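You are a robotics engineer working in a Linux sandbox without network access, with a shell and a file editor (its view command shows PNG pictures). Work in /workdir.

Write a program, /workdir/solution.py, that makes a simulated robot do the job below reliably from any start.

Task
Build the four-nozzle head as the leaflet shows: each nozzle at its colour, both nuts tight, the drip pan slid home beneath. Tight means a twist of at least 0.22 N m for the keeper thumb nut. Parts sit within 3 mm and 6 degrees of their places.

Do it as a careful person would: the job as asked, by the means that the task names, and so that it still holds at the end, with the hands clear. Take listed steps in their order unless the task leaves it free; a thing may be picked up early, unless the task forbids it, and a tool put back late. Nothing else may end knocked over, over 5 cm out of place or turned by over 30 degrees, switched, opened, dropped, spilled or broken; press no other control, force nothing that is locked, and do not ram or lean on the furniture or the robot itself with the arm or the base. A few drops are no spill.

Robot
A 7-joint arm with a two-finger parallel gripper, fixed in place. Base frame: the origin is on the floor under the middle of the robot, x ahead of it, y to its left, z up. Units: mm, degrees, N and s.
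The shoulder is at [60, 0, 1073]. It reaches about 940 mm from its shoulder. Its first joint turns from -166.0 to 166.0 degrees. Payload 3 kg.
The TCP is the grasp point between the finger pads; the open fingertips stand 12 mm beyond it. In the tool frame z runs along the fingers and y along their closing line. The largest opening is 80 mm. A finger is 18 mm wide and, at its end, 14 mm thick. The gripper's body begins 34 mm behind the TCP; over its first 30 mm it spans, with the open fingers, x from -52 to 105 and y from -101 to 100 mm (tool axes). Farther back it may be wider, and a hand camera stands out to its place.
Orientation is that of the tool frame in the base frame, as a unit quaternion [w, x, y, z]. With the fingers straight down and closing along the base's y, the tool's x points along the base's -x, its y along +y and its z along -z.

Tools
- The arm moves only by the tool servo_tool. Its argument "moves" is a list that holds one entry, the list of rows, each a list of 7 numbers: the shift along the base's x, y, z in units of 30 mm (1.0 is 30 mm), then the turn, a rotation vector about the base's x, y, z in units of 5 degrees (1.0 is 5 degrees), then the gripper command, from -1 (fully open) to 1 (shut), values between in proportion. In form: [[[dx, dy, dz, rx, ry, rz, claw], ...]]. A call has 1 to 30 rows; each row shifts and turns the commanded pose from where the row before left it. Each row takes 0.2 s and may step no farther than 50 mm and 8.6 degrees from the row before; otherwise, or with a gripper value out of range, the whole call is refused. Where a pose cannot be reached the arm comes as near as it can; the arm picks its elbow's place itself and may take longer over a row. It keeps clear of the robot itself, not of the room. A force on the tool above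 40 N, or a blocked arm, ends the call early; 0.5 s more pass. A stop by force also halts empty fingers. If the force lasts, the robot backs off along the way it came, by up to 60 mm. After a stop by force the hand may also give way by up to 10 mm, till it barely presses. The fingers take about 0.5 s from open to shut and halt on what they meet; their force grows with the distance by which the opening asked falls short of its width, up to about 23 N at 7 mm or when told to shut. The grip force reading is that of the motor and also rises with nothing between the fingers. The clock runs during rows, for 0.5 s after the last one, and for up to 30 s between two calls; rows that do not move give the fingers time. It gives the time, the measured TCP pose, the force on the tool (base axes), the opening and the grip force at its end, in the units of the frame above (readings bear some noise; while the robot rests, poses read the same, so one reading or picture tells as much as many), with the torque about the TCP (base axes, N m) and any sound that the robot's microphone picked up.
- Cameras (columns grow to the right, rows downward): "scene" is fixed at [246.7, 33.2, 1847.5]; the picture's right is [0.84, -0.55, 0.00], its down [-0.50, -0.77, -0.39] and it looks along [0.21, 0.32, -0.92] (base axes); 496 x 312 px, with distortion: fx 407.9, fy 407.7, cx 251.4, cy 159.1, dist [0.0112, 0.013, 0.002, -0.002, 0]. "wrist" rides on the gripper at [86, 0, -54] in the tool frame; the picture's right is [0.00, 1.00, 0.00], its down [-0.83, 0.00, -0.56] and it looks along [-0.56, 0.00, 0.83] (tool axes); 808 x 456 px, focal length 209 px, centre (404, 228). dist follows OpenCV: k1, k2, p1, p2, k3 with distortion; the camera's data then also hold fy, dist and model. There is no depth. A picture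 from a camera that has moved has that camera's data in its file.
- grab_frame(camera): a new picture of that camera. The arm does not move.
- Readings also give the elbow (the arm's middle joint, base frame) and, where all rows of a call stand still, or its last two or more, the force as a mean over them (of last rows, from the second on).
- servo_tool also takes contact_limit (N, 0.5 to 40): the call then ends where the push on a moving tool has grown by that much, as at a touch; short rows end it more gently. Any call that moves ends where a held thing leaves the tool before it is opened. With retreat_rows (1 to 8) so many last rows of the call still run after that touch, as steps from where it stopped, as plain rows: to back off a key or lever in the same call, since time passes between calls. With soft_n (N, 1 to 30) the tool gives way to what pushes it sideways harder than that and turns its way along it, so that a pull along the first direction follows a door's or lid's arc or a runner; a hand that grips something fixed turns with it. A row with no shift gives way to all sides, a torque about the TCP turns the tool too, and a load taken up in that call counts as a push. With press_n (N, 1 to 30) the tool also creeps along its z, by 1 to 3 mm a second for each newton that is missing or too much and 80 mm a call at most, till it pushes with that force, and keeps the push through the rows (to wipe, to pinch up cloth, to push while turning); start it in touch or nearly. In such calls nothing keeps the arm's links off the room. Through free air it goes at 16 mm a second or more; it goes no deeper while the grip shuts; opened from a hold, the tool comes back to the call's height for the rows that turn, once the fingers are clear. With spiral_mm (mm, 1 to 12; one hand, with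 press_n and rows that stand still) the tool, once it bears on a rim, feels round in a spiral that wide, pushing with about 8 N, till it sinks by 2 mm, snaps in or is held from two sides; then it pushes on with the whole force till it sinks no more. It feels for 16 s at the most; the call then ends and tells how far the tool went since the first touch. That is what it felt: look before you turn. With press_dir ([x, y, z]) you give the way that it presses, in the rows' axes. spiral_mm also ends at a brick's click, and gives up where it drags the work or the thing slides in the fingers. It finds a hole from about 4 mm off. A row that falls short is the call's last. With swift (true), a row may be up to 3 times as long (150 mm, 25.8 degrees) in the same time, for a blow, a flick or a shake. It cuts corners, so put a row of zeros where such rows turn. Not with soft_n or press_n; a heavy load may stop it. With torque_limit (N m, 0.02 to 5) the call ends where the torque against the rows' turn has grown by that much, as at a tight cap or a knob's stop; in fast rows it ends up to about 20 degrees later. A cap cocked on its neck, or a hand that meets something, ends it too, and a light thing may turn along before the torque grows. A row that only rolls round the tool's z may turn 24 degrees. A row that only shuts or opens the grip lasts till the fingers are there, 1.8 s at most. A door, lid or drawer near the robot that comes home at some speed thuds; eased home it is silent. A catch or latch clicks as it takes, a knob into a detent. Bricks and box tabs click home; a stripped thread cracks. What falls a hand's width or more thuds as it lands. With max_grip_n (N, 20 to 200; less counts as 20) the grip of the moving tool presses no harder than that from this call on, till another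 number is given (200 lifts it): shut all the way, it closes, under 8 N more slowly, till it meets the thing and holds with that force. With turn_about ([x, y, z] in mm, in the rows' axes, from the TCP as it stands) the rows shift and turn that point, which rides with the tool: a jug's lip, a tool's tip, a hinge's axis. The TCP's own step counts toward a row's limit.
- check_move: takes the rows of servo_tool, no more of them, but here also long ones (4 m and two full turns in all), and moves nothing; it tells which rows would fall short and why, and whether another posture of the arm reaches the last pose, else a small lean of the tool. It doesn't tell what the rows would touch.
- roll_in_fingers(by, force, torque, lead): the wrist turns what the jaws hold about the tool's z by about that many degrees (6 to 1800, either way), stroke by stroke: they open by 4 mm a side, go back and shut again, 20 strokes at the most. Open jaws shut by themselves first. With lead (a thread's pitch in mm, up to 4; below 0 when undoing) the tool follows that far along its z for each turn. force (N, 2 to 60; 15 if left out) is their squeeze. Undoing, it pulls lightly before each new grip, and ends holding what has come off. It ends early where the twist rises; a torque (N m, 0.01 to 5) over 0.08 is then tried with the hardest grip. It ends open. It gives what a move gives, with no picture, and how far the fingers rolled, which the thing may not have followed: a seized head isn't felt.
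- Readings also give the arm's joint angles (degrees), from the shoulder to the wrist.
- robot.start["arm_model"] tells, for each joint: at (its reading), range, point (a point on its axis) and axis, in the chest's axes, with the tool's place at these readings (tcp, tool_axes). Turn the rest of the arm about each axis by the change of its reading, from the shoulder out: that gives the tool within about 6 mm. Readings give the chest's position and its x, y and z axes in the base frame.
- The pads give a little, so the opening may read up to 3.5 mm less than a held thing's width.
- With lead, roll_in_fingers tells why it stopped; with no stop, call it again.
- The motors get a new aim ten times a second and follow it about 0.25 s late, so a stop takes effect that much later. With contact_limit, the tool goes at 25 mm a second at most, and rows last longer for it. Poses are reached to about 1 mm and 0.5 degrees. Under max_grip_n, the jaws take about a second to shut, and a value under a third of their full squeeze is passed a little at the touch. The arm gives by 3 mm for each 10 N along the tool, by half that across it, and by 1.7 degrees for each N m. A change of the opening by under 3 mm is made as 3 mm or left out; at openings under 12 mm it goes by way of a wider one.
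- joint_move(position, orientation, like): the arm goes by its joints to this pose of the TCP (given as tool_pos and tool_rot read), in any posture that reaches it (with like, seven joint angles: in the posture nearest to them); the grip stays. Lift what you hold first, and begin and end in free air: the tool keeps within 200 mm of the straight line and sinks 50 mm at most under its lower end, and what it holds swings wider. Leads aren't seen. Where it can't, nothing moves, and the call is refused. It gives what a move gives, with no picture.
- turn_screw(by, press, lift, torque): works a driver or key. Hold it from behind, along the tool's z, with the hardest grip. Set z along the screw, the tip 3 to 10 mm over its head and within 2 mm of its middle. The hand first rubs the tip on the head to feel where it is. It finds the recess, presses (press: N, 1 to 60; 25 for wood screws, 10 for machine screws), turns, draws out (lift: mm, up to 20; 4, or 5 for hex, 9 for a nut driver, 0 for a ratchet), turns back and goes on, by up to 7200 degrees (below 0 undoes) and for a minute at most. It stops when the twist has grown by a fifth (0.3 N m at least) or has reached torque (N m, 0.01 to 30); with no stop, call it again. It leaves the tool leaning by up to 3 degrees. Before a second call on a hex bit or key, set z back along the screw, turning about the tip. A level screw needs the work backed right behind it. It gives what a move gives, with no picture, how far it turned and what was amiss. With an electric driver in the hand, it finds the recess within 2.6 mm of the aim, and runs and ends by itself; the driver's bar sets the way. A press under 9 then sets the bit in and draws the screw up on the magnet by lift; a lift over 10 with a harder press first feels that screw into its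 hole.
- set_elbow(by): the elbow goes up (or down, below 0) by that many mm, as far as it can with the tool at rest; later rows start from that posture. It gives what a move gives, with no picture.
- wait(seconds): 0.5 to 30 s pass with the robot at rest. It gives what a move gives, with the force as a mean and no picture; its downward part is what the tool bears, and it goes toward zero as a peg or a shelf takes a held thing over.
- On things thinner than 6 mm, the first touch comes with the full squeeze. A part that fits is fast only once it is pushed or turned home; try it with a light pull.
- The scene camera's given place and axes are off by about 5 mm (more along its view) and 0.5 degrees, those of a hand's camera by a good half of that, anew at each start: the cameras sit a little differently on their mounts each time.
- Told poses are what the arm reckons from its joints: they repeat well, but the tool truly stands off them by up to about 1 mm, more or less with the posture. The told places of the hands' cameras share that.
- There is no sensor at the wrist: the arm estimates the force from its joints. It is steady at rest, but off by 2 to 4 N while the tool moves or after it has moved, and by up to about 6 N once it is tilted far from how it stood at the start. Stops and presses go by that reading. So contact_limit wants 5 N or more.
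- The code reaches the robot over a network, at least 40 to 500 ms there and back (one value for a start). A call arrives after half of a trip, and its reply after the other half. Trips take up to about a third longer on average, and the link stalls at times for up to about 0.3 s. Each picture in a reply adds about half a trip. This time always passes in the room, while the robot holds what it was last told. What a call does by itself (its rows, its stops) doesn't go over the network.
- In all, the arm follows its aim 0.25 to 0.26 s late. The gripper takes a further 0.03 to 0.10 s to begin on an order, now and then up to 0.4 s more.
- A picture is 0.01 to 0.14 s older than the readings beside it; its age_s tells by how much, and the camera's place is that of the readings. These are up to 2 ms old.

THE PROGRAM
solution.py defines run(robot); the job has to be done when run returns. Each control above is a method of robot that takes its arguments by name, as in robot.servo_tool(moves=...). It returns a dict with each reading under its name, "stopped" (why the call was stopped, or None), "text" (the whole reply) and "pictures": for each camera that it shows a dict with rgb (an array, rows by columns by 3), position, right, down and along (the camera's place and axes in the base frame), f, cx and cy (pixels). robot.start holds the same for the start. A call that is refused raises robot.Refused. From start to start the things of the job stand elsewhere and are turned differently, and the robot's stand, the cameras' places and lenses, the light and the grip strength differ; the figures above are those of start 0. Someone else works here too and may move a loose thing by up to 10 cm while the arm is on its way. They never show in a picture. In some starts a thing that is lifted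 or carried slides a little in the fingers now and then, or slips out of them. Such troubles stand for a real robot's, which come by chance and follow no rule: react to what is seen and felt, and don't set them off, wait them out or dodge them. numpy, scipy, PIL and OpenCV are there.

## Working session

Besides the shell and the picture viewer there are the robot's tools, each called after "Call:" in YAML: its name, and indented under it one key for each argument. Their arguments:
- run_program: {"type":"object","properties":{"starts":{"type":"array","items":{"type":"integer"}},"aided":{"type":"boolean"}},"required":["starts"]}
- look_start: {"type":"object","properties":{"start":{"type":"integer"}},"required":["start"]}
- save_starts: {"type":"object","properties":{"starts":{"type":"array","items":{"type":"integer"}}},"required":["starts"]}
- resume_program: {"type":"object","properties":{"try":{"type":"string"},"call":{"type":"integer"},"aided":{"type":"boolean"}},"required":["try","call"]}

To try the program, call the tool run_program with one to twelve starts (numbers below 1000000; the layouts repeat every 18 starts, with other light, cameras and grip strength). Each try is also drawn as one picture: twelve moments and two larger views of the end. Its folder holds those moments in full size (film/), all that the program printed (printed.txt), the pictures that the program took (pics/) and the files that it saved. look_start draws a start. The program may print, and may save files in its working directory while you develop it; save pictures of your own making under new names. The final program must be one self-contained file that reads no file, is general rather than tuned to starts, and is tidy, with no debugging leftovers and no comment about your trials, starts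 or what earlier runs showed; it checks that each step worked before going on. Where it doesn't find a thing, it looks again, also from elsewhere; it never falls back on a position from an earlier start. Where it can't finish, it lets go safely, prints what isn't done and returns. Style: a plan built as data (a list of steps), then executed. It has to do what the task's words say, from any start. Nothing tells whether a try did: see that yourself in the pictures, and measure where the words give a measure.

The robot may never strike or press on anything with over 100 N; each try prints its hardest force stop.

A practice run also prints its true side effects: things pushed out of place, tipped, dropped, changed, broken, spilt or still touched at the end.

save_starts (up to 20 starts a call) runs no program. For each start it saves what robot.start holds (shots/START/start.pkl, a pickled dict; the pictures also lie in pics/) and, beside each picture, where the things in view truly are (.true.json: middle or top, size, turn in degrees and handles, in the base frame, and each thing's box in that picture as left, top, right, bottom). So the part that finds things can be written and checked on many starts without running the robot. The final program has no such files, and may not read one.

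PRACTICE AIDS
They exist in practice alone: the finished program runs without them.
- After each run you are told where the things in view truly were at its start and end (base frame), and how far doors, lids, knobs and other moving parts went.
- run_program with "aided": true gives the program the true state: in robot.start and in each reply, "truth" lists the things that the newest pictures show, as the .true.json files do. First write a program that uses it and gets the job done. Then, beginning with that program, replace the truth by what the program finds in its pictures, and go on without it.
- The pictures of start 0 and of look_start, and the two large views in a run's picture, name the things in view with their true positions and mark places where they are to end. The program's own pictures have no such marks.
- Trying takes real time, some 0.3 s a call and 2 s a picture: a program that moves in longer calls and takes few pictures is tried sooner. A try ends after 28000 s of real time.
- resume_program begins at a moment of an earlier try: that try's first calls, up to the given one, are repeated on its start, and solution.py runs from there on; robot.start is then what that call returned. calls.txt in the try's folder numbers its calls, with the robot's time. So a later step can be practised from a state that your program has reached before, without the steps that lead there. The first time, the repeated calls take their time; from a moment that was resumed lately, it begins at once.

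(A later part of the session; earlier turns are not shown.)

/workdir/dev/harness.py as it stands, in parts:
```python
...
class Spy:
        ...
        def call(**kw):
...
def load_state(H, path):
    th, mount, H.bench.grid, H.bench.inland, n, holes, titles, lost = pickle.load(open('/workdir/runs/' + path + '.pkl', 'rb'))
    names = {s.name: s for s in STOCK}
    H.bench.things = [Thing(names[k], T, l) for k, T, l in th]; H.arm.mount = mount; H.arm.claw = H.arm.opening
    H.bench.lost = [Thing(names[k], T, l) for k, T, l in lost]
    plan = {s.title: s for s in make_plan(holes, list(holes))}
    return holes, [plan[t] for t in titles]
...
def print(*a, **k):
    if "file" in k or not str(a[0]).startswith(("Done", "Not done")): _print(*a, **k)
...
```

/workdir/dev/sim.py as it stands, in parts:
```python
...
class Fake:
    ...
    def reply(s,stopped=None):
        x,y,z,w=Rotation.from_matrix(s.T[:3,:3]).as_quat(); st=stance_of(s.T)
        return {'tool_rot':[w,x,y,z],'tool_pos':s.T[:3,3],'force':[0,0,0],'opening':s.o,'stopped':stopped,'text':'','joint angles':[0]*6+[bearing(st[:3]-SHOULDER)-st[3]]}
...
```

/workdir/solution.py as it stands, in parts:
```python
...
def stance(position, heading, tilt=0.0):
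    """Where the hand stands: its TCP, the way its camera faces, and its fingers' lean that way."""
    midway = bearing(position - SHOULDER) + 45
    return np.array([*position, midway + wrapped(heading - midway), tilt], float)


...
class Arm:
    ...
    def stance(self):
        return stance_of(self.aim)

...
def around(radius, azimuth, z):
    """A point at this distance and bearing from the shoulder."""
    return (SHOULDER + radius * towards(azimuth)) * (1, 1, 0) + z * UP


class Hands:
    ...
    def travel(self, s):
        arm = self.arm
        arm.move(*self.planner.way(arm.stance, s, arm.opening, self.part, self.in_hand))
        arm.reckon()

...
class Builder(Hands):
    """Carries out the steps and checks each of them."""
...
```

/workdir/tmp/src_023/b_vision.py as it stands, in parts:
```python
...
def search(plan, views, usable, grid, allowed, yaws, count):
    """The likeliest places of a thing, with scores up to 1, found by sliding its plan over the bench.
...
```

Call:
run_program:
  starts: [0,3,5,7,11]
  aided: true

```text
start 0: the program ran to its end; ended at 817 s after 404 calls; force stops 0; side effects: nh bush on the floor; nh nozzle was dropped, not set down; nh keeper was dropped, not set down; nh nozzle was dropped, not set down; nh nozzle was dropped, not set down; picture: runs/024_start0/film.png
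truly, at the start (base frame, mm): drip pan middle [602.0, 200.0, 751.0], turned 40.0 degrees; guide bush middle [658.0, 88.0, 752.0], turned -140.0 degrees; yellow trial nozzle middle [305.0, 759.0, 812.0], turned -65.0 degrees; guide bush middle [366.0, 363.0, 752.0], turned 90.0 degrees; red trial nozzle middle [263.0, 850.0, 812.0], turned -65.0 degrees; guide bush middle [429.0, 262.0, 752.0], turned -101.0 degrees; green trial nozzle middle [326.0, 714.0, 812.0], turned -65.0 degrees; guide bush middle [575.0, 457.0, 752.0], turned -26.0 degrees; blue trial nozzle middle [284.0, 805.0, 812.0], turned -65.0 degrees; keeper bar middle [169.0, 498.0, 745.0], turned -60.0 degrees; orange spacer middle [747.0, 300.0, 748.0], turned -65.0 degrees; orange spacer middle [810.0, 128.0, 748.0], turned -105.0 degrees; keeper thumb nut middle [798.0, 268.0, 752.0], turned -14.0 degrees; keeper thumb nut middle [849.0, 163.0, 752.0], turned -136.0 degrees
truly, at the end (base frame, mm): drip pan middle [454.0, 455.0, 761.0], turned -45.0 degrees; guide bush middle [534.0, 285.0, 755.0], turned -167.0 degrees; red trial nozzle middle [84.0, 670.0, 755.0], turned -67.0 degrees; guide bush middle [393.0, 239.0, 752.0], turned -10.0 degrees; green trial nozzle middle [325.0, 714.0, 812.0], turned -65.0 degrees; guide bush middle [541.0, 529.0, 752.0], turned -141.0 degrees; blue trial nozzle middle [347.0, 436.0, 754.0], turned 12.0 degrees; keeper bar middle [314.0, 504.0, 764.0], turned -43.0 degrees; orange spacer middle [398.0, 547.0, 858.0], turned -30.0 degrees; orange spacer middle [769.0, 184.0, 748.0], turned -83.0 degrees; keeper thumb nut middle [752.0, 278.0, 752.0], turned 87.0 degrees; keeper thumb nut middle [740.0, 187.0, 752.0], turned -91.0 degrees
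Trouble: something on the bench has been moved

start 3: the program ran to its end; ended at 763 s after 301 calls; force stops 0; side effects: nh bush on the floor; picture: runs/024_start3/film.png
truly, at the start (base frame, mm): drip pan middle [570.0, 24.0, 751.0], turned -36.0 degrees; guide bush middle [338.0, 182.0, 752.0], turned -102.0 degrees; yellow trial nozzle middle [178.0, 584.0, 812.0], turned -41.0 degrees; guide bush middle [348.0, 264.0, 752.0], turned -54.0 degrees; red trial nozzle middle [103.0, 650.0, 812.0], turned -41.0 degrees; guide bush middle [472.0, 194.0, 752.0], turned -32.0 degrees; green trial nozzle middle [215.0, 551.0, 812.0], turned -41.0 degrees; guide bush middle [573.0, 240.0, 752.0], turned 53.0 degrees; blue trial nozzle middle [140.0, 617.0, 812.0], turned -41.0 degrees; keeper bar middle [163.0, 399.0, 745.0], turned 115.0 degrees; orange spacer middle [468.0, 501.0, 748.0], turned -103.0 degrees; orange spacer middle [292.0, 225.0, 748.0], turned 58.0 degrees; keeper thumb nut middle [651.0, 296.0, 752.0], turned -66.0 degrees; keeper thumb nut middle [664.0, 96.0, 752.0], turned -157.0 degrees
truly, at the end (base frame, mm): drip pan middle [384.0, 383.0, 761.0], turned -45.0 degrees; guide bush middle [418.0, 385.0, 769.0], turned -164.0 degrees; yellow trial nozzle middle [324.0, 337.0, 755.0], turned 59.0 degrees; guide bush middle [914.0, -923.0, 15.0], turned 8.0 degrees; red trial nozzle middle [311.0, 574.0, 755.0], turned -39.0 degrees; guide bush middle [472.0, 204.0, 752.0], turned -32.0 degrees; green trial nozzle middle [396.0, 93.0, 755.0], turned 118.0 degrees; guide bush middle [614.0, 260.0, 752.0], turned -74.0 degrees; blue trial nozzle middle [513.0, 539.0, 754.0], turned 52.0 degrees; keeper bar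 middle [161.0, 399.0, 745.0], turned 112.0 degrees; orange spacer middle [520.0, 555.0, 748.0], turned -55.0 degrees; orange spacer middle [289.0, 440.0, 758.0], turned 102.0 degrees; keeper thumb nut middle [660.0, 305.0, 754.0], turned -56.0 degrees; keeper thumb nut middle [646.0, -23.0, 752.0], turned 156.0 degrees

start 5: the program ran to its end; ended at 663 s after 315 calls; force stops 1, the hardest at 46 N; side effects: nh nozzle was dropped, not set down; nh nozzle was dropped, not set down; nh nozzle was dropped, not set down; nh keeper was dropped, not set down; picture: runs/024_start5/film.png
truly, at the start (base frame, mm): drip pan middle [587.0, 123.0, 751.0], turned 44.0 degrees; guide bush middle [655.0, 418.0, 752.0], turned -173.0 degrees; yellow trial nozzle middle [252.0, 666.0, 812.0], turned -51.0 degrees; guide bush middle [726.0, 84.0, 752.0], turned -64.0 degrees; red trial nozzle middle [190.0, 744.0, 812.0], turned -51.0 degrees; guide bush middle [769.0, 337.0, 752.0], turned -37.0 degrees; green trial nozzle middle [284.0, 627.0, 812.0], turned -51.0 degrees; guide bush middle [581.0, -41.0, 752.0], turned -44.0 degrees; blue trial nozzle middle [221.0, 705.0, 812.0], turned -51.0 degrees; keeper bar middle [157.0, 445.0, 745.0], turned 125.0 degrees; orange spacer middle [432.0, 515.0, 748.0], turned 73.0 degrees; orange spacer middle [582.0, 329.0, 748.0], turned 31.0 degrees; keeper thumb nut middle [814.0, 109.0, 752.0], turned 124.0 degrees; keeper thumb nut middle [628.0, 39.0, 752.0], turned -131.0 degrees
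truly, at the end (base frame, mm):

start 7: the program ran to its end; ended at 970 s after 438 calls; force stops 0; side effects: nh bush on the floor; picture: runs/024_start7/film.png
truly, at the start (base frame, mm): drip pan middle [504.0, -310.0, 751.0], turned -81.0 degrees; guide bush middle [795.0, -368.0, 752.0], turned 149.0 degrees; yellow trial nozzle middle [541.0, 304.0, 812.0], turned -111.0 degrees; guide bush middle [480.0, 98.0, 752.0], turned -18.0 degrees; red trial nozzle middle [576.0, 397.0, 812.0], turned -111.0 degrees; guide bush middle [678.0, -248.0, 752.0], turned 157.0 degrees; green trial nozzle middle [523.0, 257.0, 812.0], turned -111.0 degrees; guide bush middle [779.0, -52.0, 752.0], turned 80.0 degrees; blue trial nozzle middle [558.0, 351.0, 812.0], turned -111.0 degrees; keeper bar middle [749.0, 541.0, 745.0], turned 177.0 degrees; orange spacer middle [525.0, -34.0, 748.0], turned 46.0 degrees; orange spacer middle [531.0, 61.0, 748.0], turned -126.0 degrees; keeper thumb nut middle [807.0, -281.0, 752.0], turned 6.0 degrees; keeper thumb nut middle [696.0, -387.0, 752.0], turned 16.0 degrees; nozzle caddy middle [549.0, 327.0, 780.0], turned -111.0 degrees
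truly, at the end (base frame, mm): drip pan middle [643.0, 49.0, 761.0], turned -90.0 degrees; guide bush middle [768.0, -160.0, 757.0], turned -152.0 degrees; yellow trial nozzle middle [572.0, 94.0, 764.0], turned 56.0 degrees; red trial nozzle middle [563.0, 216.0, 755.0], turned 148.0 degrees; guide bush middle [685.0, -132.0, 752.0], turned 11.0 degrees; green trial nozzle middle [572.0, 64.0, 761.0], turned -42.0 degrees; guide bush middle [670.0, 65.0, 862.0], turned -54.0 degrees; blue trial nozzle middle [558.0, 351.0, 812.0], turned -120.0 degrees; keeper bar middle [749.0, 541.0, 745.0], turned 177.0 degrees; orange spacer middle [552.0, -176.0, 748.0], turned -74.0 degrees; orange spacer middle [597.0, 145.0, 758.0], turned 13.0 degrees; keeper thumb nut middle [702.0, -262.0, 754.0], turned 22.0 degrees; keeper thumb nut middle [684.0, -159.0, 754.0], turned 19.0 degrees
Trouble: the part slipped out of the fingers

start 11: the program ran to its end; ended at 613 s after 301 calls; force stops 0; side effects: nh nozzle on the floor; nh spacer on the floor; nh nozzle was dropped, not set down; nh keeper was dropped, not set down; nh nozzle was dropped, not set down; picture: runs/024_start11/film.png
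truly, at the start (base frame, mm): drip pan middle [369.0, -289.0, 751.0], turned -96.0 degrees; guide bush middle [594.0, 162.0, 752.0], turned -81.0 degrees; yellow trial nozzle middle [485.0, 386.0, 812.0], turned -72.0 degrees; guide bush middle [634.0, -122.0, 752.0], turned 47.0 degrees; red trial nozzle middle [454.0, 481.0, 812.0], turned -72.0 degrees; guide bush middle [654.0, -14.0, 752.0], turned 88.0 degrees; green trial nozzle middle [500.0, 338.0, 812.0], turned -72.0 degrees; guide bush middle [567.0, -405.0, 752.0], turned -136.0 degrees; blue trial nozzle middle [469.0, 433.0, 812.0], turned -72.0 degrees; keeper bar middle [340.0, 280.0, 745.0], turned -101.0 degrees; orange spacer middle [539.0, -288.0, 748.0], turned -34.0 degrees; orange spacer middle [341.0, 5.0, 748.0], turned -167.0 degrees; keeper thumb nut middle [483.0, -292.0, 752.0], turned 175.0 degrees; keeper thumb nut middle [697.0, -320.0, 752.0], turned 17.0 degrees
truly, at the end (base frame, mm): drip pan middle [493.0, 99.0, 761.0], turned -90.0 degrees; guide bush middle [571.0, 166.0, 752.0], turned -133.0 degrees; guide bush middle [673.0, -130.0, 752.0], turned 113.0 degrees; red trial nozzle middle [397.0, 259.0, 755.0], turned 155.0 degrees; guide bush middle [657.0, 75.0, 752.0], turned 126.0 degrees; green trial nozzle middle [624.0, 153.0, 755.0], turned -152.0 degrees; guide bush middle [529.0, -170.0, 752.0], turned -132.0 degrees; blue trial nozzle middle [470.0, 434.0, 812.0], turned -75.0 degrees; keeper bar middle [420.0, 117.0, 755.0], turned -107.0 degrees; orange spacer middle [626.0, -6.0, 748.0], turned -26.0 degrees; keeper thumb nut middle [523.0, -237.0, 754.0], turned -163.0 degrees; keeper thumb nut middle [653.0, -263.0, 752.0], turned 32.0 degrees
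```

```bash
cd /workdir; for s in 0 3 5 7 11; do echo "== $s"; grep -E "^INJECT|^TRUTH|^GOT|^NOTFOUND|^TROUBLE" runs/024_start$s/log.txt | grep -v "test drop" | sed 's/  */ /g; s/\[ /[/g; s/ \]/]/g; s/\.0\b//g' | python -c "
import sys,re,ast
last=None
for l in sys.stdin:
    l=l.strip()
    if l.startswith('INJECT'): print(); print(re.sub(r'\.\d+|\.(?=[ \]])','',l[7:]),end=' ')
    elif l.startswith('TRUTH'): last=ast.literal_eval(l[6:])
    elif l.startswith('GOT'):
        m=[float(x) for x in re.findall(r'-?[\d.]+',l[l.rindex('['):])]; lean=re.search(r'lean ([\d.]+)',l).group(1)
        t=min(last,key=lambda t:sum((a-b)**2 for a,b in zip(t[0],m))) if last else None
        print('-> lean',lean,[round(x) for x in m],'true',t and (t[0],t[2]),end=' ')
    elif l.startswith('NOTFOUND'): print('NOTFOUND',[(t[0],t[2]) for t in last or []],end=' ')
    else: print(l[8:60],end='; ')
print()
"; done
```

```text
== 0
something on the bench has been moved; 
guide bush at [421 305 903] row 2 of 11 -> lean 180.00 [392, 238, 752] true ([393, 239, 752], 180) 
guide bush at [482 477 905] row 18 of 29 -> lean 0.00 [540, 528, 751] true ([541, 529, 752], 0) 
guide bush at [410 484 903] row 6 of 12 NOTFOUND [([658, 88, 752], 0), ([223, 483, 12], 180), ([393, 239, 752], 180), ([541, 529, 752], 0)] 
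guide bush at [575 283 923] row 6 of 13 -> lean 68.00 [534, 284, 755] true ([534, 285, 755], 68) the part slipped out of the fingers; -> lean 0.00 [326, 712, 812] true ([325, 714, 812], 0) 
yellow nozzle at [385 568 1009] row 5 of 10 -> lean 96.00 [723, 797, 756] true ([743, 886, 755], 95) 
blue nozzle at [376 468 990] row 8 of 16 -> lean 96.00 [333, 435, 756] true ([333, 435, 754], 92) 
red nozzle at [276 637 991] row 4 of 16 -> lean 82.00 [483, 342, 753] true ([84, 670, 755], 95) 
spacer at [363 569 909] row 13 of 16 -> lean 90.00 [807, 128, 751] true ([810, 128, 748], 0) 
spacer at [688 243 909] row 5 of 13 -> lean 0.00 [743, 192, 748] true ([743, 193, 748], 0) 
keeper bar at [325 493 909] row 6 of 16 -> lean 0.00 [306, 503, 745] true ([314, 504, 764], 10) 
thumb nut at [653 366 920] row 5 of 17 -> lean 180.00 [751, 277, 751] true ([752, 278, 752], 180) 
thumb nut at [566 363 919] row 9 of 12 -> lean 0.00 [738, 186, 752] true ([740, 187, 752], 0) 
== 3

guide bush at [332 459 903] row 6 of 10 -> lean 90.00 [500, 790, 757] true ([573, 240, 752], 0) 
guide bush at [374 417 903] row 7 of 11 NOTFOUND [([418, 386, 769], 68), ([914, -923, 15], 68), ([472, 194, 752], 0), ([573, 240, 752], 0)] 
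guide bush at [451 266 903] row 3 of 10 -> lean 0.00 [472, 204, 752] true ([472, 204, 752], 0) 
guide bush at [505 296 943] row 8 of 17 -> lean 90.00 [613, 190, 757] true ([612, 190, 757], 90) 
green nozzle at [418 375 987] row 7 of 10 -> lean 96.00 [397, 94, 756] true ([396, 93, 755], 95) 
yellow nozzle at [333 461 987] row 6 of 9 -> lean 96.00 [247, 296, 755] true ([255, 280, 755], 95) 
blue nozzle at [364 419 1029] row 7 of 14 -> lean 83.00 [520, 536, 754] true ([513, 539, 754], 90) 
red nozzle at [306 474 1028] row 6 of 12 -> lean 96.00 [310, 577, 755] true ([311, 574, 755], 95) 
spacer at [293 469 910] row 9 of 14 -> lean 0.00 [290, 441, 758] true ([289, 440, 758], 0) the spacer lies where the fingers can't take it; -> lean 90.00 [519, 555, 751] true ([520, 555, 748], 3) 
keeper bar at [162 399 897] row 1 of 12 -> lean 0.00 [161, 400, 745] true ([161, 399, 745], 0) 
thumb nut at [650 295 919] row 1 of 15 -> lean 58.00 [661, 305, 753] true ([660, 305, 754], 58) 
thumb nut at [581 193 919] row 4 of 11 -> lean 180.00 [646, -24, 752] true ([646, -23, 752], 180) 
== 5

guide bush at [331 459 888] row 10 of 13 the arm was stopped: stopped in row 6: the force on ; 
guide bush at [725 345 903] row 2 of 14 -> lean 90.00 [784, 340, 757] true ([784, 341, 755], 68) 
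guide bush at [416 373 943] row 12 of 17 NOTFOUND [([325, 605, 756], 83), ([267, 620, 761], 90), ([784, 341, 755], 68), ([581, -41, 752], 0)] 
guide bush at [567 -0 923] row 2 of 14 -> lean 180.00 [622, 6, 752] true ([621, 7, 752], 180) 
green nozzle at [380 446 989] row 4 of 10 -> lean 96.00 [460, 499, 755] true ([459, 499, 755], 95) 
yellow nozzle at [332 459 986] row 6 of 9 -> lean 96.00 [185, 283, 756] true ([176, 277, 755], 95) 
blue nozzle at [436 368 988] row 8 of 13 -> lean 96.00 [325, 618, 756] true ([324, 626, 754], 90) 
red nozzle at [231 670 988] row 1 of 12 -> lean 0.00 [191, 744, 812] true ([189, 744, 812], 0) 
spacer at [581 327 910] row 1 of 20 -> lean 180.00 [577, 325, 748] true ([576, 325, 748], 0) the spacer lies where the fingers can't take it; -> lean 0.00 [402, 476, 748] true ([401, 476, 748], 0) 
keeper bar at [397 395 942] row 9 of 12 -> lean 0.00 [243, 283, 745] true None 
thumb nut at [525 183 920] row 5 of 18 -> lean 180.00 [533, 160, 752] true None 
thumb nut at [709 169 920] row 4 of 14 -> lean 180.00 [798, 121, 752] true None 
== 7
the part slipped out of the fingers; 
guide bush at [624 131 903] row 5 of 10 NOTFOUND [([795, -368, 752], 0), ([1438, 2751, 15], 68), ([678, -248, 752], 0), ([779, -52, 752], 0)] 
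guide bush at [660 79 903] row 21 of 25 -> lean 68.00 [772, 223, 755] true ([670, 65, 862], 0) 
guide bush at [626 -61 903] row 6 of 12 -> lean 180.00 [684, -153, 752] true ([684, -153, 752], 180) 
guide bush at [656 -39 925] row 9 of 13 -> lean 90.00 [768, -159, 757] true ([768, -160, 757], 90) 
green nozzle at [659 20 989] row 6 of 10 -> lean 96.00 [578, 63, 756] true ([576, 65, 762], 102) 
yellow nozzle at [611 205 988] row 2 of 8 NOTFOUND [([572, 94, 764], 104)] the part slipped out of the fingers; -> lean 0.00 [558, 350, 812] true ([558, 351, 812], 0) 
red nozzle at [617 238 989] row 3 of 11 -> lean 82.00 [557, 208, 753] true ([563, 216, 755], 95) 
spacer at [659 194 910] row 12 of 16 -> lean 90.00 [526, -32, 751] true ([525, -34, 748], 0) 
spacer at [660 -94 910] row 8 of 11 -> lean 0.00 [552, -176, 748] true ([552, -176, 748], 0) the arm was stopped: out of reach; 
thumb nut at [678 -119 919] row 7 of 18 -> lean 58.00 [685, -159, 753] true ([684, -159, 754], 62) 
thumb nut at [692 -254 919] row 1 of 9 -> lean 58.00 [702, -262, 753] true ([702, -262, 754], 58) 
== 11

guide bush at [563 171 904] row 10 of 30 -> lean 90.00 [944, 332, 757] true ([571, 166, 752], 0) 
guide bush at [538 101 903] row 5 of 10 -> lean 180.00 [658, 74, 753] true ([657, 75, 752], 180) 
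guide bush at [634 -122 903] row 1 of 11 -> lean 180.00 [673, -130, 753] true ([673, -130, 752], 180) 
guide bush at [526 -114 943] row 9 of 17 -> lean 0.00 [528, -171, 753] true ([529, -170, 752], 0) 
green nozzle at [539 151 990] row 5 of 11 -> lean 83.00 [630, 143, 752] true ([624, 153, 755], 95) 
yellow nozzle at [509 189 986] row 7 of 10 -> lean 96.00 [873, 623, 756] true ([288, -171, 15], 95) 
blue nozzle at [478 348 988] row 1 of 13 -> lean 0.00 [469, 433, 812] true ([470, 434, 812], 0) 
red nozzle at [490 263 1009] row 5 of 12 -> lean 96.00 [396, 258, 756] true ([397, 259, 755], 95) 
spacer at [588 51 910] row 10 of 19 -> lean 0.00 [626, -7, 749] true ([626, -6, 748], 0) the spacer is not where it was; -> lean 0.00 [627, -5, 748] true ([626, -6, 748], 0) 
keeper bar at [509 99 944] row 9 of 12 -> lean 0.00 [418, 115, 745] true ([420, 117, 755], 11) 
thumb nut at [541 -179 920] row 4 of 19 -> lean 58.00 [522, -237, 754] true ([523, -237, 754], 58) 
thumb nut at [581 -148 920] row 6 of 13 -> lean 180.00 [653, -264, 753] true ([653, -263, 752], 180) 
```

```bash
cd /workdir; grep -n -B12 -A3 "TROUBLE the arm was stopped" runs/024_start5/log.txt | cut -c1-230; echo; grep -n -B6 -A1 "TROUBLE the arm was stopped" runs/024_start7/log.txt | cut -c1-420
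```

```text
148-  #50 picture wrist
149-refit guide bush [655.28 417.25 740.25] yaw 0.37 lean 0.00 0.80 142 by [-0.03 -0.08  0.29]
150-  #51 1r  t 88.90 [654.8, 417.1, 767.1] F [-1.5, 0.8, -1.0] o 33.00 22.10 j [ 28  78 -32  50 -29]
151-gripped 33.00 [ 0.16 -0.25 27.33] [-0.15 -0.28 -0.48]
152-  #52 2r  t 89.90 [654.6, 417.2, 802.9] F [-2.1, 0.2, 0.5] o 33.00 21.80 j [ 29  80 -31  52 -29]
153-  #53 12r  t 93.30 [331.2, 459.4, 888.7] F [-1.3, -0.5, -0.2] o 46.80 0.20 j [ 40 130 -20  38  28] heard: thud
154-INJECT guide bush at [331.2 459.4 888.7] row 10 of 13
155-  #54 1r  t 94.20 [332.2, 459.8, 888.6] F [-1.4, -1.5, -1.2] o 0.00 17.40 j [ 40 130 -19  38  28]
156-TROUBLE test drop
157-  #55 1r  t 95.10 [332.8, 460.8, 888.8] F [-1.5, -1.1, -0.9] o 0.00 17.40 j [ 40 130 -19  38  28]
158-  checkpoint 55 cpu 19.19
159-  #56 11r  t 97.30 [320.2, 450.6, 887.3] F [-0.4, -1.7, 0.7] o 71.70 0.00 j [ 38 131 -12  40  44] stops so far: 1, the hardest at 46 N stopped in row 6: the force on the tool passed its limit at 46 N (the readings are from aft
160:TROUBLE the arm was stopped: stopped in row 6: the force on the tool passed its limit at 46 N (the readings are from after the stop); the commanded pose is now the measured one
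161-STEP seat guide bush 2
162-  checkpoint 56 cpu 19.23
163-  #57 8r  t 99.60 [302.8, 468.6, 929.4] F [-0.7, 0.1, -1.6] o 80.10 0.00 j [ 36 129   1  44  76] stops so far: 1, the hardest at 46 N

690-  checkpoint 382 cpu 239.61
691-carry keeper bar True -inf None None
692-carry keeper bar False -inf None None
693-carry keeper bar False 8.34 [626.6  545.67 756.03  -2.59  15.  ] -2.59
694-carry keeper bar False 9.88 [685.09 543.02 756.61  -2.59  22.  ] -2.59
695-  #383 19r  t 887.60 [681.6, 419.9, 898.6] F [-1.9, -1.1, -2.7] o 66.00 0.00 j [ -88   86 -105   83   55] out of reach, approached as far as the arm can: row 14 (row 14: joint 1 at its end (1 is at the shoulder); short by 35.0 mm and 5.0 degrees)
696:TROUBLE the arm was stopped: out of reach
697-  #384 1r  t 889.00 [681.7, 419.8, 898.6] F [-0.9, -0.3, -3.8] o 76.00 0.00 j [ -89   86 -104   82   55]
```

```bash
cd /workdir; sed -n 159p runs/024_start5/log.txt | cut -c180-520; grep -n "^  #" runs/024_start7/log.txt | awk '$0 ~ / j /' | sed 's/.*#\([0-9]*\) .* t [0-9.]* \(\[[^]]*\]\).* j \(\[[^]]*\]\).*/\1 \2 \3/' | tr -s ' ' | awk '$1>=330 && $1<=392' | awk 'NR%3==0'; python - <<'EOF'
import re,glob
for d in sorted(glob.glob('/workdir/runs/02[2-4]_*')):
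    m=[abs(int(re.search(r' j \[\s*(-?\d+)',l).group(1))) for l in open(d+'/log.txt') if ' j [' in l]
    print(d[-14:].split('/')[-1],max(m),end='; ')
EOF
```

```text
ed its limit at 46 N (the readings are from after the stop); the commanded pose is now the measured one
333 [550.6, -292.8, 1040.2] [-74 103 -73 110 27]
339 [597.4, -257.1, 762.3] [-107 109 -89 72 43]
343 [596.6, -256.5, 753.8] [-108 108 -89 71 43]
346 [659.4, 194.7, 910.4] [-94 103 -77 83 42]
350 [634.3, 177.7, 929.7] [-91 103 -72 93 24]
355 [600.5, -226.9, 929.5] [-93 112 -67 77 116]
361 [641.4, 217.9, 1040.3] [-86 99 -58 87 111]
367 [524.2, -33.7, 796.0] [-102 136 -93 75 6]
372 [524.9, -34.0, 753.9] [-108 134 -97 72 7]
375 [660.1, -95.0, 910.5] [-93 109 -78 83 32]
379 [631.1, -97.3, 929.4] [-90 108 -72 93 26]
384 [681.7, 419.8, 898.6] [ -89 86 -104 82 55]
388 [695.1, -386.1, 771.5] [-109 69 -80 74 28]
392 [694.8, -386.2, 763.7] [-109 68 -80 74 28]
022_start0 50; 022_start10 43; 022_start14 41; 022_start16 38; 022_start17 43; 022_start4 64; 022_start7 60; 022_start8 30; 022_start9 58; 023_start1000 64; 023_start1001 46; 023_start1002 35; 023_start1003 52; 023_start1004 52; 023_start1005 146; 023_start1006 51; 023_start1007 66; 023_start1008 47; 023_start1009 38; 023_start1010 63; 023_start1011 30; 024_start0 78; 024_start11 129; 024_start3 48; 024_start5 52; 024_start7 124; 
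```

```bash
cd /workdir; grep "^  #" runs/023_start1005/log.txt | awk '$0 ~ / j /' | sed 's/.*#\([0-9]*\) .* t [0-9.]* \(\[[^]]*\]\).* j \(\[[^]]*\]\).*/\1 \2 \3/' | tr -s ' ' | awk 'NR%8==0' | sed 's/\.[0-9]//g' | paste - - ; sed -n 100,102p runs/023_start1005/calls.txt | cut -c1-300
```

```text
15 [471, -246, 940] [-23 139 15 43 71]	28 [353, -198, 795] [-12 163 14 8 -10]
37 [192, -462, 801] [-28 139 29 22 -21]	48 [359, -218, 786] [ -2 159 55 -3 -33]
56 [353, -213, 767] [ 17 158 60 -10 -40]	66 [283, -480, 767] [-39 126 50 31 -19]
76 [494, -226, 862] [-47 139 25 32 0]	87 [457, -539, 803] [-36 96 38 47 -37]
96 [451, -268, 905] [-53 142 9 35 -11]	108 [410, -310, 863] [-53 142 24 31 -14]
118 [334, -686, 767] [-38 72 43 56 -19]	128 [367, -352, 862] [-54 143 26 30 -23]
139 [410, -311, 986] [-60 140 -16 48 15]	150 [687, -100, 870] [-36 107 29 47 -18]
160 [494, -226, 902] [-56 139 16 36 -9]	170 [733, -80, 863] [-35 96 31 51 -18]
180 [367, -353, 902] [-71 143 17 35 -16]	191 [779, -61, 949] [-38 81 29 65 -15]
200 [452, -266, 944] [-74 141 -8 40 2]	212 [532, -188, 900] [-59 135 25 38 -54]
221 [91, -613, 796] [-141 109 -42 41 26]	232 [328, -391, 864] [-124 141 -29 32 70]
242 [574, 44, 755] [-36 128 51 28 -63]	252 [428, -292, 881] [-107 141 -39 38 -56]
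263 [534, -186, 921] [-114 134 -24 41 41]	272 [534, -186, 900] [-115 134 -33 40 73]
283 [380, -641, 800] [-136 82 -46 56 23]	292 [328, -392, 899] [-104 141 -36 39 18]
100 131.4 s servo_tool
101 132.1 s servo_tool
102 132.2 s grab_frame
```

```bash
cd /workdir; grep -n "checkpoint" runs/023_start1005/log.txt | tr -s ' ' | tr '\n' ';' | cut -c1-600; cat src/*.py dev/harness.py > solution.py; cat >> solution.py <<'EOF'
def run(robot):
    H = Builder(Spy(robot)); holes, steps = load_state(H, "023_start1005/" + STATE)
    arm = H.arm
    def show(what): print(what, arm.reply["t"], np.round(arm.reply["tool_pos"]), np.round(arm.reply["joint angles"]), np.round(arm.reply["elbow"]), arm.reply["stopped"], arm.reply["text"].split("\n")[-1][:150] if what != "move" else "")
    show("move")
    for r, az in ((720, -75), (450, -45)):
        H.travel(stance(around(r, az, 900 if r > 500 else 1100), az)); show("move")
        try:
            arm.call("set_elbow", by=200); show("elbow")
        except Trouble as t: print(t)
    H.travel(stance(around(720, -75, 900), -75)); show("move")
    H.travel(stance(around(480, -45, 900), -45)); show("move")
    H.travel(stance(around(720, -75, 900), -75)); show("move")
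    H.travel(stance(around(450, -45, 1150), -45)); show("move")
    j = arm.reply["joint angles"]
    arm.call("joint_move", position=arm.reply["tool_pos"], orientation=arm.reply["tool_rot"], like=[-45, -20, 0, j[3], 0, j[5], 0]); show("joint")
    H.travel(stance(around(720, -75, 900), -75)); show("move")
EOF
ls runs/023_start1005 | grep state | tr '\n' ' '
```

```text
108: checkpoint 20 cpu 17.49;170: checkpoint 61 cpu 18.90;200: checkpoint 79 cpu 20.16;230: checkpoint 97 cpu 21.38;259: checkpoint 114 cpu 22.37;288: checkpoint 131 cpu 23.51;295: checkpoint 131 cpu 25.25;322: checkpoint 147 cpu 26.16;351: checkpoint 165 cpu 27.30;382: checkpoint 184 cpu 28.51;410: checkpoint 201 cpu 29.59;441: checkpoint 220 cpu 31.45;471: checkpoint 238 cpu 33.25;498: checkpoint 254 cpu 34.49;532: checkpoint 276 cpu 36.35;
state020.pkl state061.pkl state079.pkl state097.pkl state114.pkl state131.pkl state147.pkl state165.pkl state184.pkl state201.pkl state220.pkl state238.pkl state254.pkl state276.pkl 
```

```bash
cd /workdir; echo 'STATE="state238"' >> solution.py; sed -n 235,239p runs/023_start1005/calls.txt
```

```text
235 295.2 s servo_tool
236 296.0 s servo_tool
237 297.2 s servo_tool
238 297.2 s grab_frame
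239 303.8 s servo_tool
```

Call:
resume_program:
  try: "023_start1005"
  call: 237
  aided: true

```text
start 1005: the program crashed; ended at 310 s after 5 calls; force stops 0; side effects: none; picture: runs/025_start1005/film.png
truly, at the start (base frame, mm): drip pan middle [102.0, -361.0, 751.0], turned -131.0 degrees; guide bush middle [355.0, -198.0, 752.0], turned 144.0 degrees; yellow trial nozzle middle [687.0, -100.0, 812.0], turned -158.0 degrees; guide bush middle [284.0, -480.0, 752.0], turned 70.0 degrees; red trial nozzle middle [780.0, -62.0, 812.0], turned -158.0 degrees; guide bush middle [458.0, -540.0, 752.0], turned -112.0 degrees; green trial nozzle middle [641.0, -119.0, 812.0], turned -158.0 degrees; guide bush middle [334.0, -687.0, 752.0], turned 129.0 degrees; blue trial nozzle middle [734.0, -81.0, 812.0], turned -158.0 degrees; keeper bar middle [576.0, 45.0, 745.0], turned 33.0 degrees; orange spacer middle [92.0, -614.0, 748.0], turned 26.0 degrees; orange spacer middle [229.0, -391.0, 748.0], turned -55.0 degrees; keeper thumb nut middle [381.0, -642.0, 752.0], turned 179.0 degrees; keeper thumb nut middle [278.0, -571.0, 752.0], turned 134.0 degrees; nozzle caddy middle [711.0, -90.0, 780.0], turned -158.0 degrees; leaflet middle [721.0, -405.0, 873.0], turned -133.0 degrees
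truly, at the end (base frame, mm): drip pan middle [419.0, -278.0, 761.0], turned -135.0 degrees; guide bush middle [410.0, -311.0, 848.0], turned 138.0 degrees; yellow trial nozzle middle [495.0, -227.0, 852.0], turned -179.0 degrees; guide bush middle [495.0, -227.0, 848.0], turned 102.0 degrees; red trial nozzle middle [453.0, -268.0, 852.0], turned 177.0 degrees; guide bush middle [453.0, -268.0, 848.0], turned -104.0 degrees; green trial nozzle middle [411.0, -311.0, 852.0], turned 169.0 degrees; guide bush middle [368.0, -354.0, 848.0], turned 152.0 degrees; blue trial nozzle middle [368.0, -354.0, 852.0], turned 164.0 degrees; keeper bar middle [576.0, 45.0, 745.0], turned 33.0 degrees; orange spacer middle [328.0, -392.0, 858.0], turned 9.0 degrees; orange spacer middle [533.0, -188.0, 858.0], turned 11.0 degrees; keeper thumb nut middle [381.0, -642.0, 752.0], turned 179.0 degrees; keeper thumb nut middle [278.0, -571.0, 752.0], turned 134.0 degrees; rework bin middle [348.0, -970.0, 777.0], turned -137.0 degrees
move 297.2 [ 328. -392.  905.] [  57.  -10. -114.  142.  -15.   35.   60.] [  77. -113. 1379.] None 
move 299.6 [ 246. -695.  900.] [  72.  -52. -134.   82.  -39.   63.   20.] [  28. -288. 1224.] None 
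elbow 301.1 [ 246. -696.  901.] [  90.  -43. -160.   83.  -16.   57.    8.] [  86. -272. 1252.] None chest axes: [[1.0, 0.0, 0.0], [0.0, 1.0, 0.0], [0.0, 0.0, 1.0]]
move 304.6 [ 378. -317. 1099.] [  82.   28. -132.  133.   22.   68.  -18.] [ 135.   90. 1378.] None 
elbow 305.9 [ 378. -318. 1099.] [ 102.   21. -150.  134.   12.   65.   -9.] [  91.   56. 1393.] None chest axes: [[1.0, 0.0, 0.0], [0.0, 1.0, 0.0], [0.0, 0.0, 1.0]]
move 309.9 [ 247. -696.  900.] [  76.  -48. -141.   82.  -32.   61.   16.] [  44. -284. 1234.] None 
Traceback (most recent call last):
  File "solution.py", line 1715, in run
    H.travel(stance(around(480, -45, 900), -45)); show("move")
    ~~~~~~~~^^^^^^^^^^^^^^^^^^^^^^^^^^^^^^^^^^^^
  File "solution.py", line 1142, in travel
    arm.move(*self.planner.way(arm.stance, s, arm.opening, self.part, self.in_hand))
              ~~~~~~~~~~~~~~~~^^^^^^^^^^^^^^^^^^^^^^^^^^^^^^^^^^^^^^^^^^^^^^^^^^^^^
  File "solution.py", line 1109, in way
    raise Trouble("there is no clear way for the hand")
<run_path>.Trouble: there is no clear way for the hand
```

```bash
cd /workdir; cat src/*.py dev/harness.py > solution.py; cat >> solution.py <<'EOF'
def run(robot):
    H = Builder(Spy(robot)); holes, steps = load_state(H, "023_start1005/state238")
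    arm = H.arm
    def show(what): print(what, arm.reply["t"], np.round(arm.reply["tool_pos"]), np.round(arm.reply["joint angles"]), np.round(arm.reply["elbow"]), arm.reply["stopped"])
    H.travel(stance(around(420, -45, 1150), -45)); show("move")
    j = arm.reply["joint angles"]
    arm.call("joint_move", position=arm.reply["tool_pos"], orientation=arm.reply["tool_rot"], like=[-45, -30, 0, 135, 0, 70, 0]); show("joint")
    for k in range(3):
        H.travel(stance(around(720, -75, 900), -75)); show("move")
        H.travel(stance(around(480, -45, 1000), -45)); show("move")
        H.travel(stance(around(520, 5, 850), 5)); show("move")
EOF
```

```text
(no output)
```

Call:
resume_program:
  try: "023_start1005"
  call: 237
  aided: true

```text
start 1005: the program ran to its end; ended at 345 s after 11 calls; force stops 0; side effects: none; picture: runs/026_start1005/film.png
truly, at the start (base frame, mm): drip pan middle [102.0, -361.0, 751.0], turned -131.0 degrees; guide bush middle [355.0, -198.0, 752.0], turned 144.0 degrees; yellow trial nozzle middle [687.0, -100.0, 812.0], turned -158.0 degrees; guide bush middle [284.0, -480.0, 752.0], turned 70.0 degrees; red trial nozzle middle [780.0, -62.0, 812.0], turned -158.0 degrees; guide bush middle [458.0, -540.0, 752.0], turned -112.0 degrees; green trial nozzle middle [641.0, -119.0, 812.0], turned -158.0 degrees; guide bush middle [334.0, -687.0, 752.0], turned 129.0 degrees; blue trial nozzle middle [734.0, -81.0, 812.0], turned -158.0 degrees; keeper bar middle [576.0, 45.0, 745.0], turned 33.0 degrees; orange spacer middle [92.0, -614.0, 748.0], turned 26.0 degrees; orange spacer middle [229.0, -391.0, 748.0], turned -55.0 degrees; keeper thumb nut middle [381.0, -642.0, 752.0], turned 179.0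 degrees; keeper thumb nut middle [278.0, -571.0, 752.0], turned 134.0 degrees; nozzle caddy middle [711.0, -90.0, 780.0], turned -158.0 degrees; leaflet middle [721.0, -405.0, 873.0], turned -133.0 degrees
truly, at the end (base frame, mm): drip pan middle [419.0, -278.0, 761.0], turned -135.0 degrees; guide bush middle [410.0, -311.0, 848.0], turned 138.0 degrees; yellow trial nozzle middle [495.0, -227.0, 852.0], turned -179.0 degrees; guide bush middle [495.0, -227.0, 848.0], turned 102.0 degrees; red trial nozzle middle [453.0, -268.0, 852.0], turned 177.0 degrees; guide bush middle [453.0, -268.0, 848.0], turned -104.0 degrees; green trial nozzle middle [411.0, -311.0, 852.0], turned 169.0 degrees; guide bush middle [368.0, -354.0, 848.0], turned 152.0 degrees; blue trial nozzle middle [368.0, -354.0, 852.0], turned 164.0 degrees; keeper bar middle [576.0, 45.0, 745.0], turned 33.0 degrees; orange spacer middle [328.0, -392.0, 858.0], turned 9.0 degrees; orange spacer middle [533.0, -188.0, 858.0], turned 11.0 degrees; keeper thumb nut middle [381.0, -642.0, 752.0], turned 179.0 degrees; keeper thumb nut middle [278.0, -571.0, 752.0], turned 134.0 degrees; nozzle caddy middle [711.0, -90.0, 780.0], turned -158.0 degrees
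move 300.7 [ 356. -296. 1151.] [  85.   35. -140.  132.   23.   77.  -20.] [ 124.  125. 1368.] None
joint 305.7 [ 356. -296. 1151.] [-48. -25.   3. 132.   1.  73.  -1.] [  23.   48. 1394.] None
move 310.0 [ 246. -695.  900.] [-67.  41. -10.  84.   8.  56.  -5.] [ 152. -254. 1257.] None
move 313.2 [ 400. -338. 1000.] [-44.  -6.  -1. 137.  -0.  49.   0.] [  92.  -33. 1396.] None
move 317.4 [578.  47. 850.] [-19.  19.  23. 133. -14.  30.  10.] [ 234.  -26. 1348.] None
move 324.4 [ 246. -694.  900.] [-66.  41. -11.  84.   9.  56.  -5.] [ 154. -253. 1257.] None
move 327.5 [ 399. -337. 1000.] [-45.  -7.  -0. 138.  -0.  49.   0.] [  92.  -32. 1396.] None
move 332.3 [578.  44. 850.] [-18.  18.  22. 134. -13.  30.   9.] [ 233.  -25. 1349.] None
move 338.2 [ 247. -696.  900.] [-66.  42. -12.  83.  10.  56.  -5.] [ 156. -254. 1255.] None
move 341.4 [ 400. -339. 1000.] [-42.  -6.  -3. 137.  -1.  49.   0.] [  93.  -35. 1396.] None
move 345.4 [579.  46. 851.] [-18.  18.  22. 133. -13.  30.   9.] [ 234.  -24. 1348.] None
```

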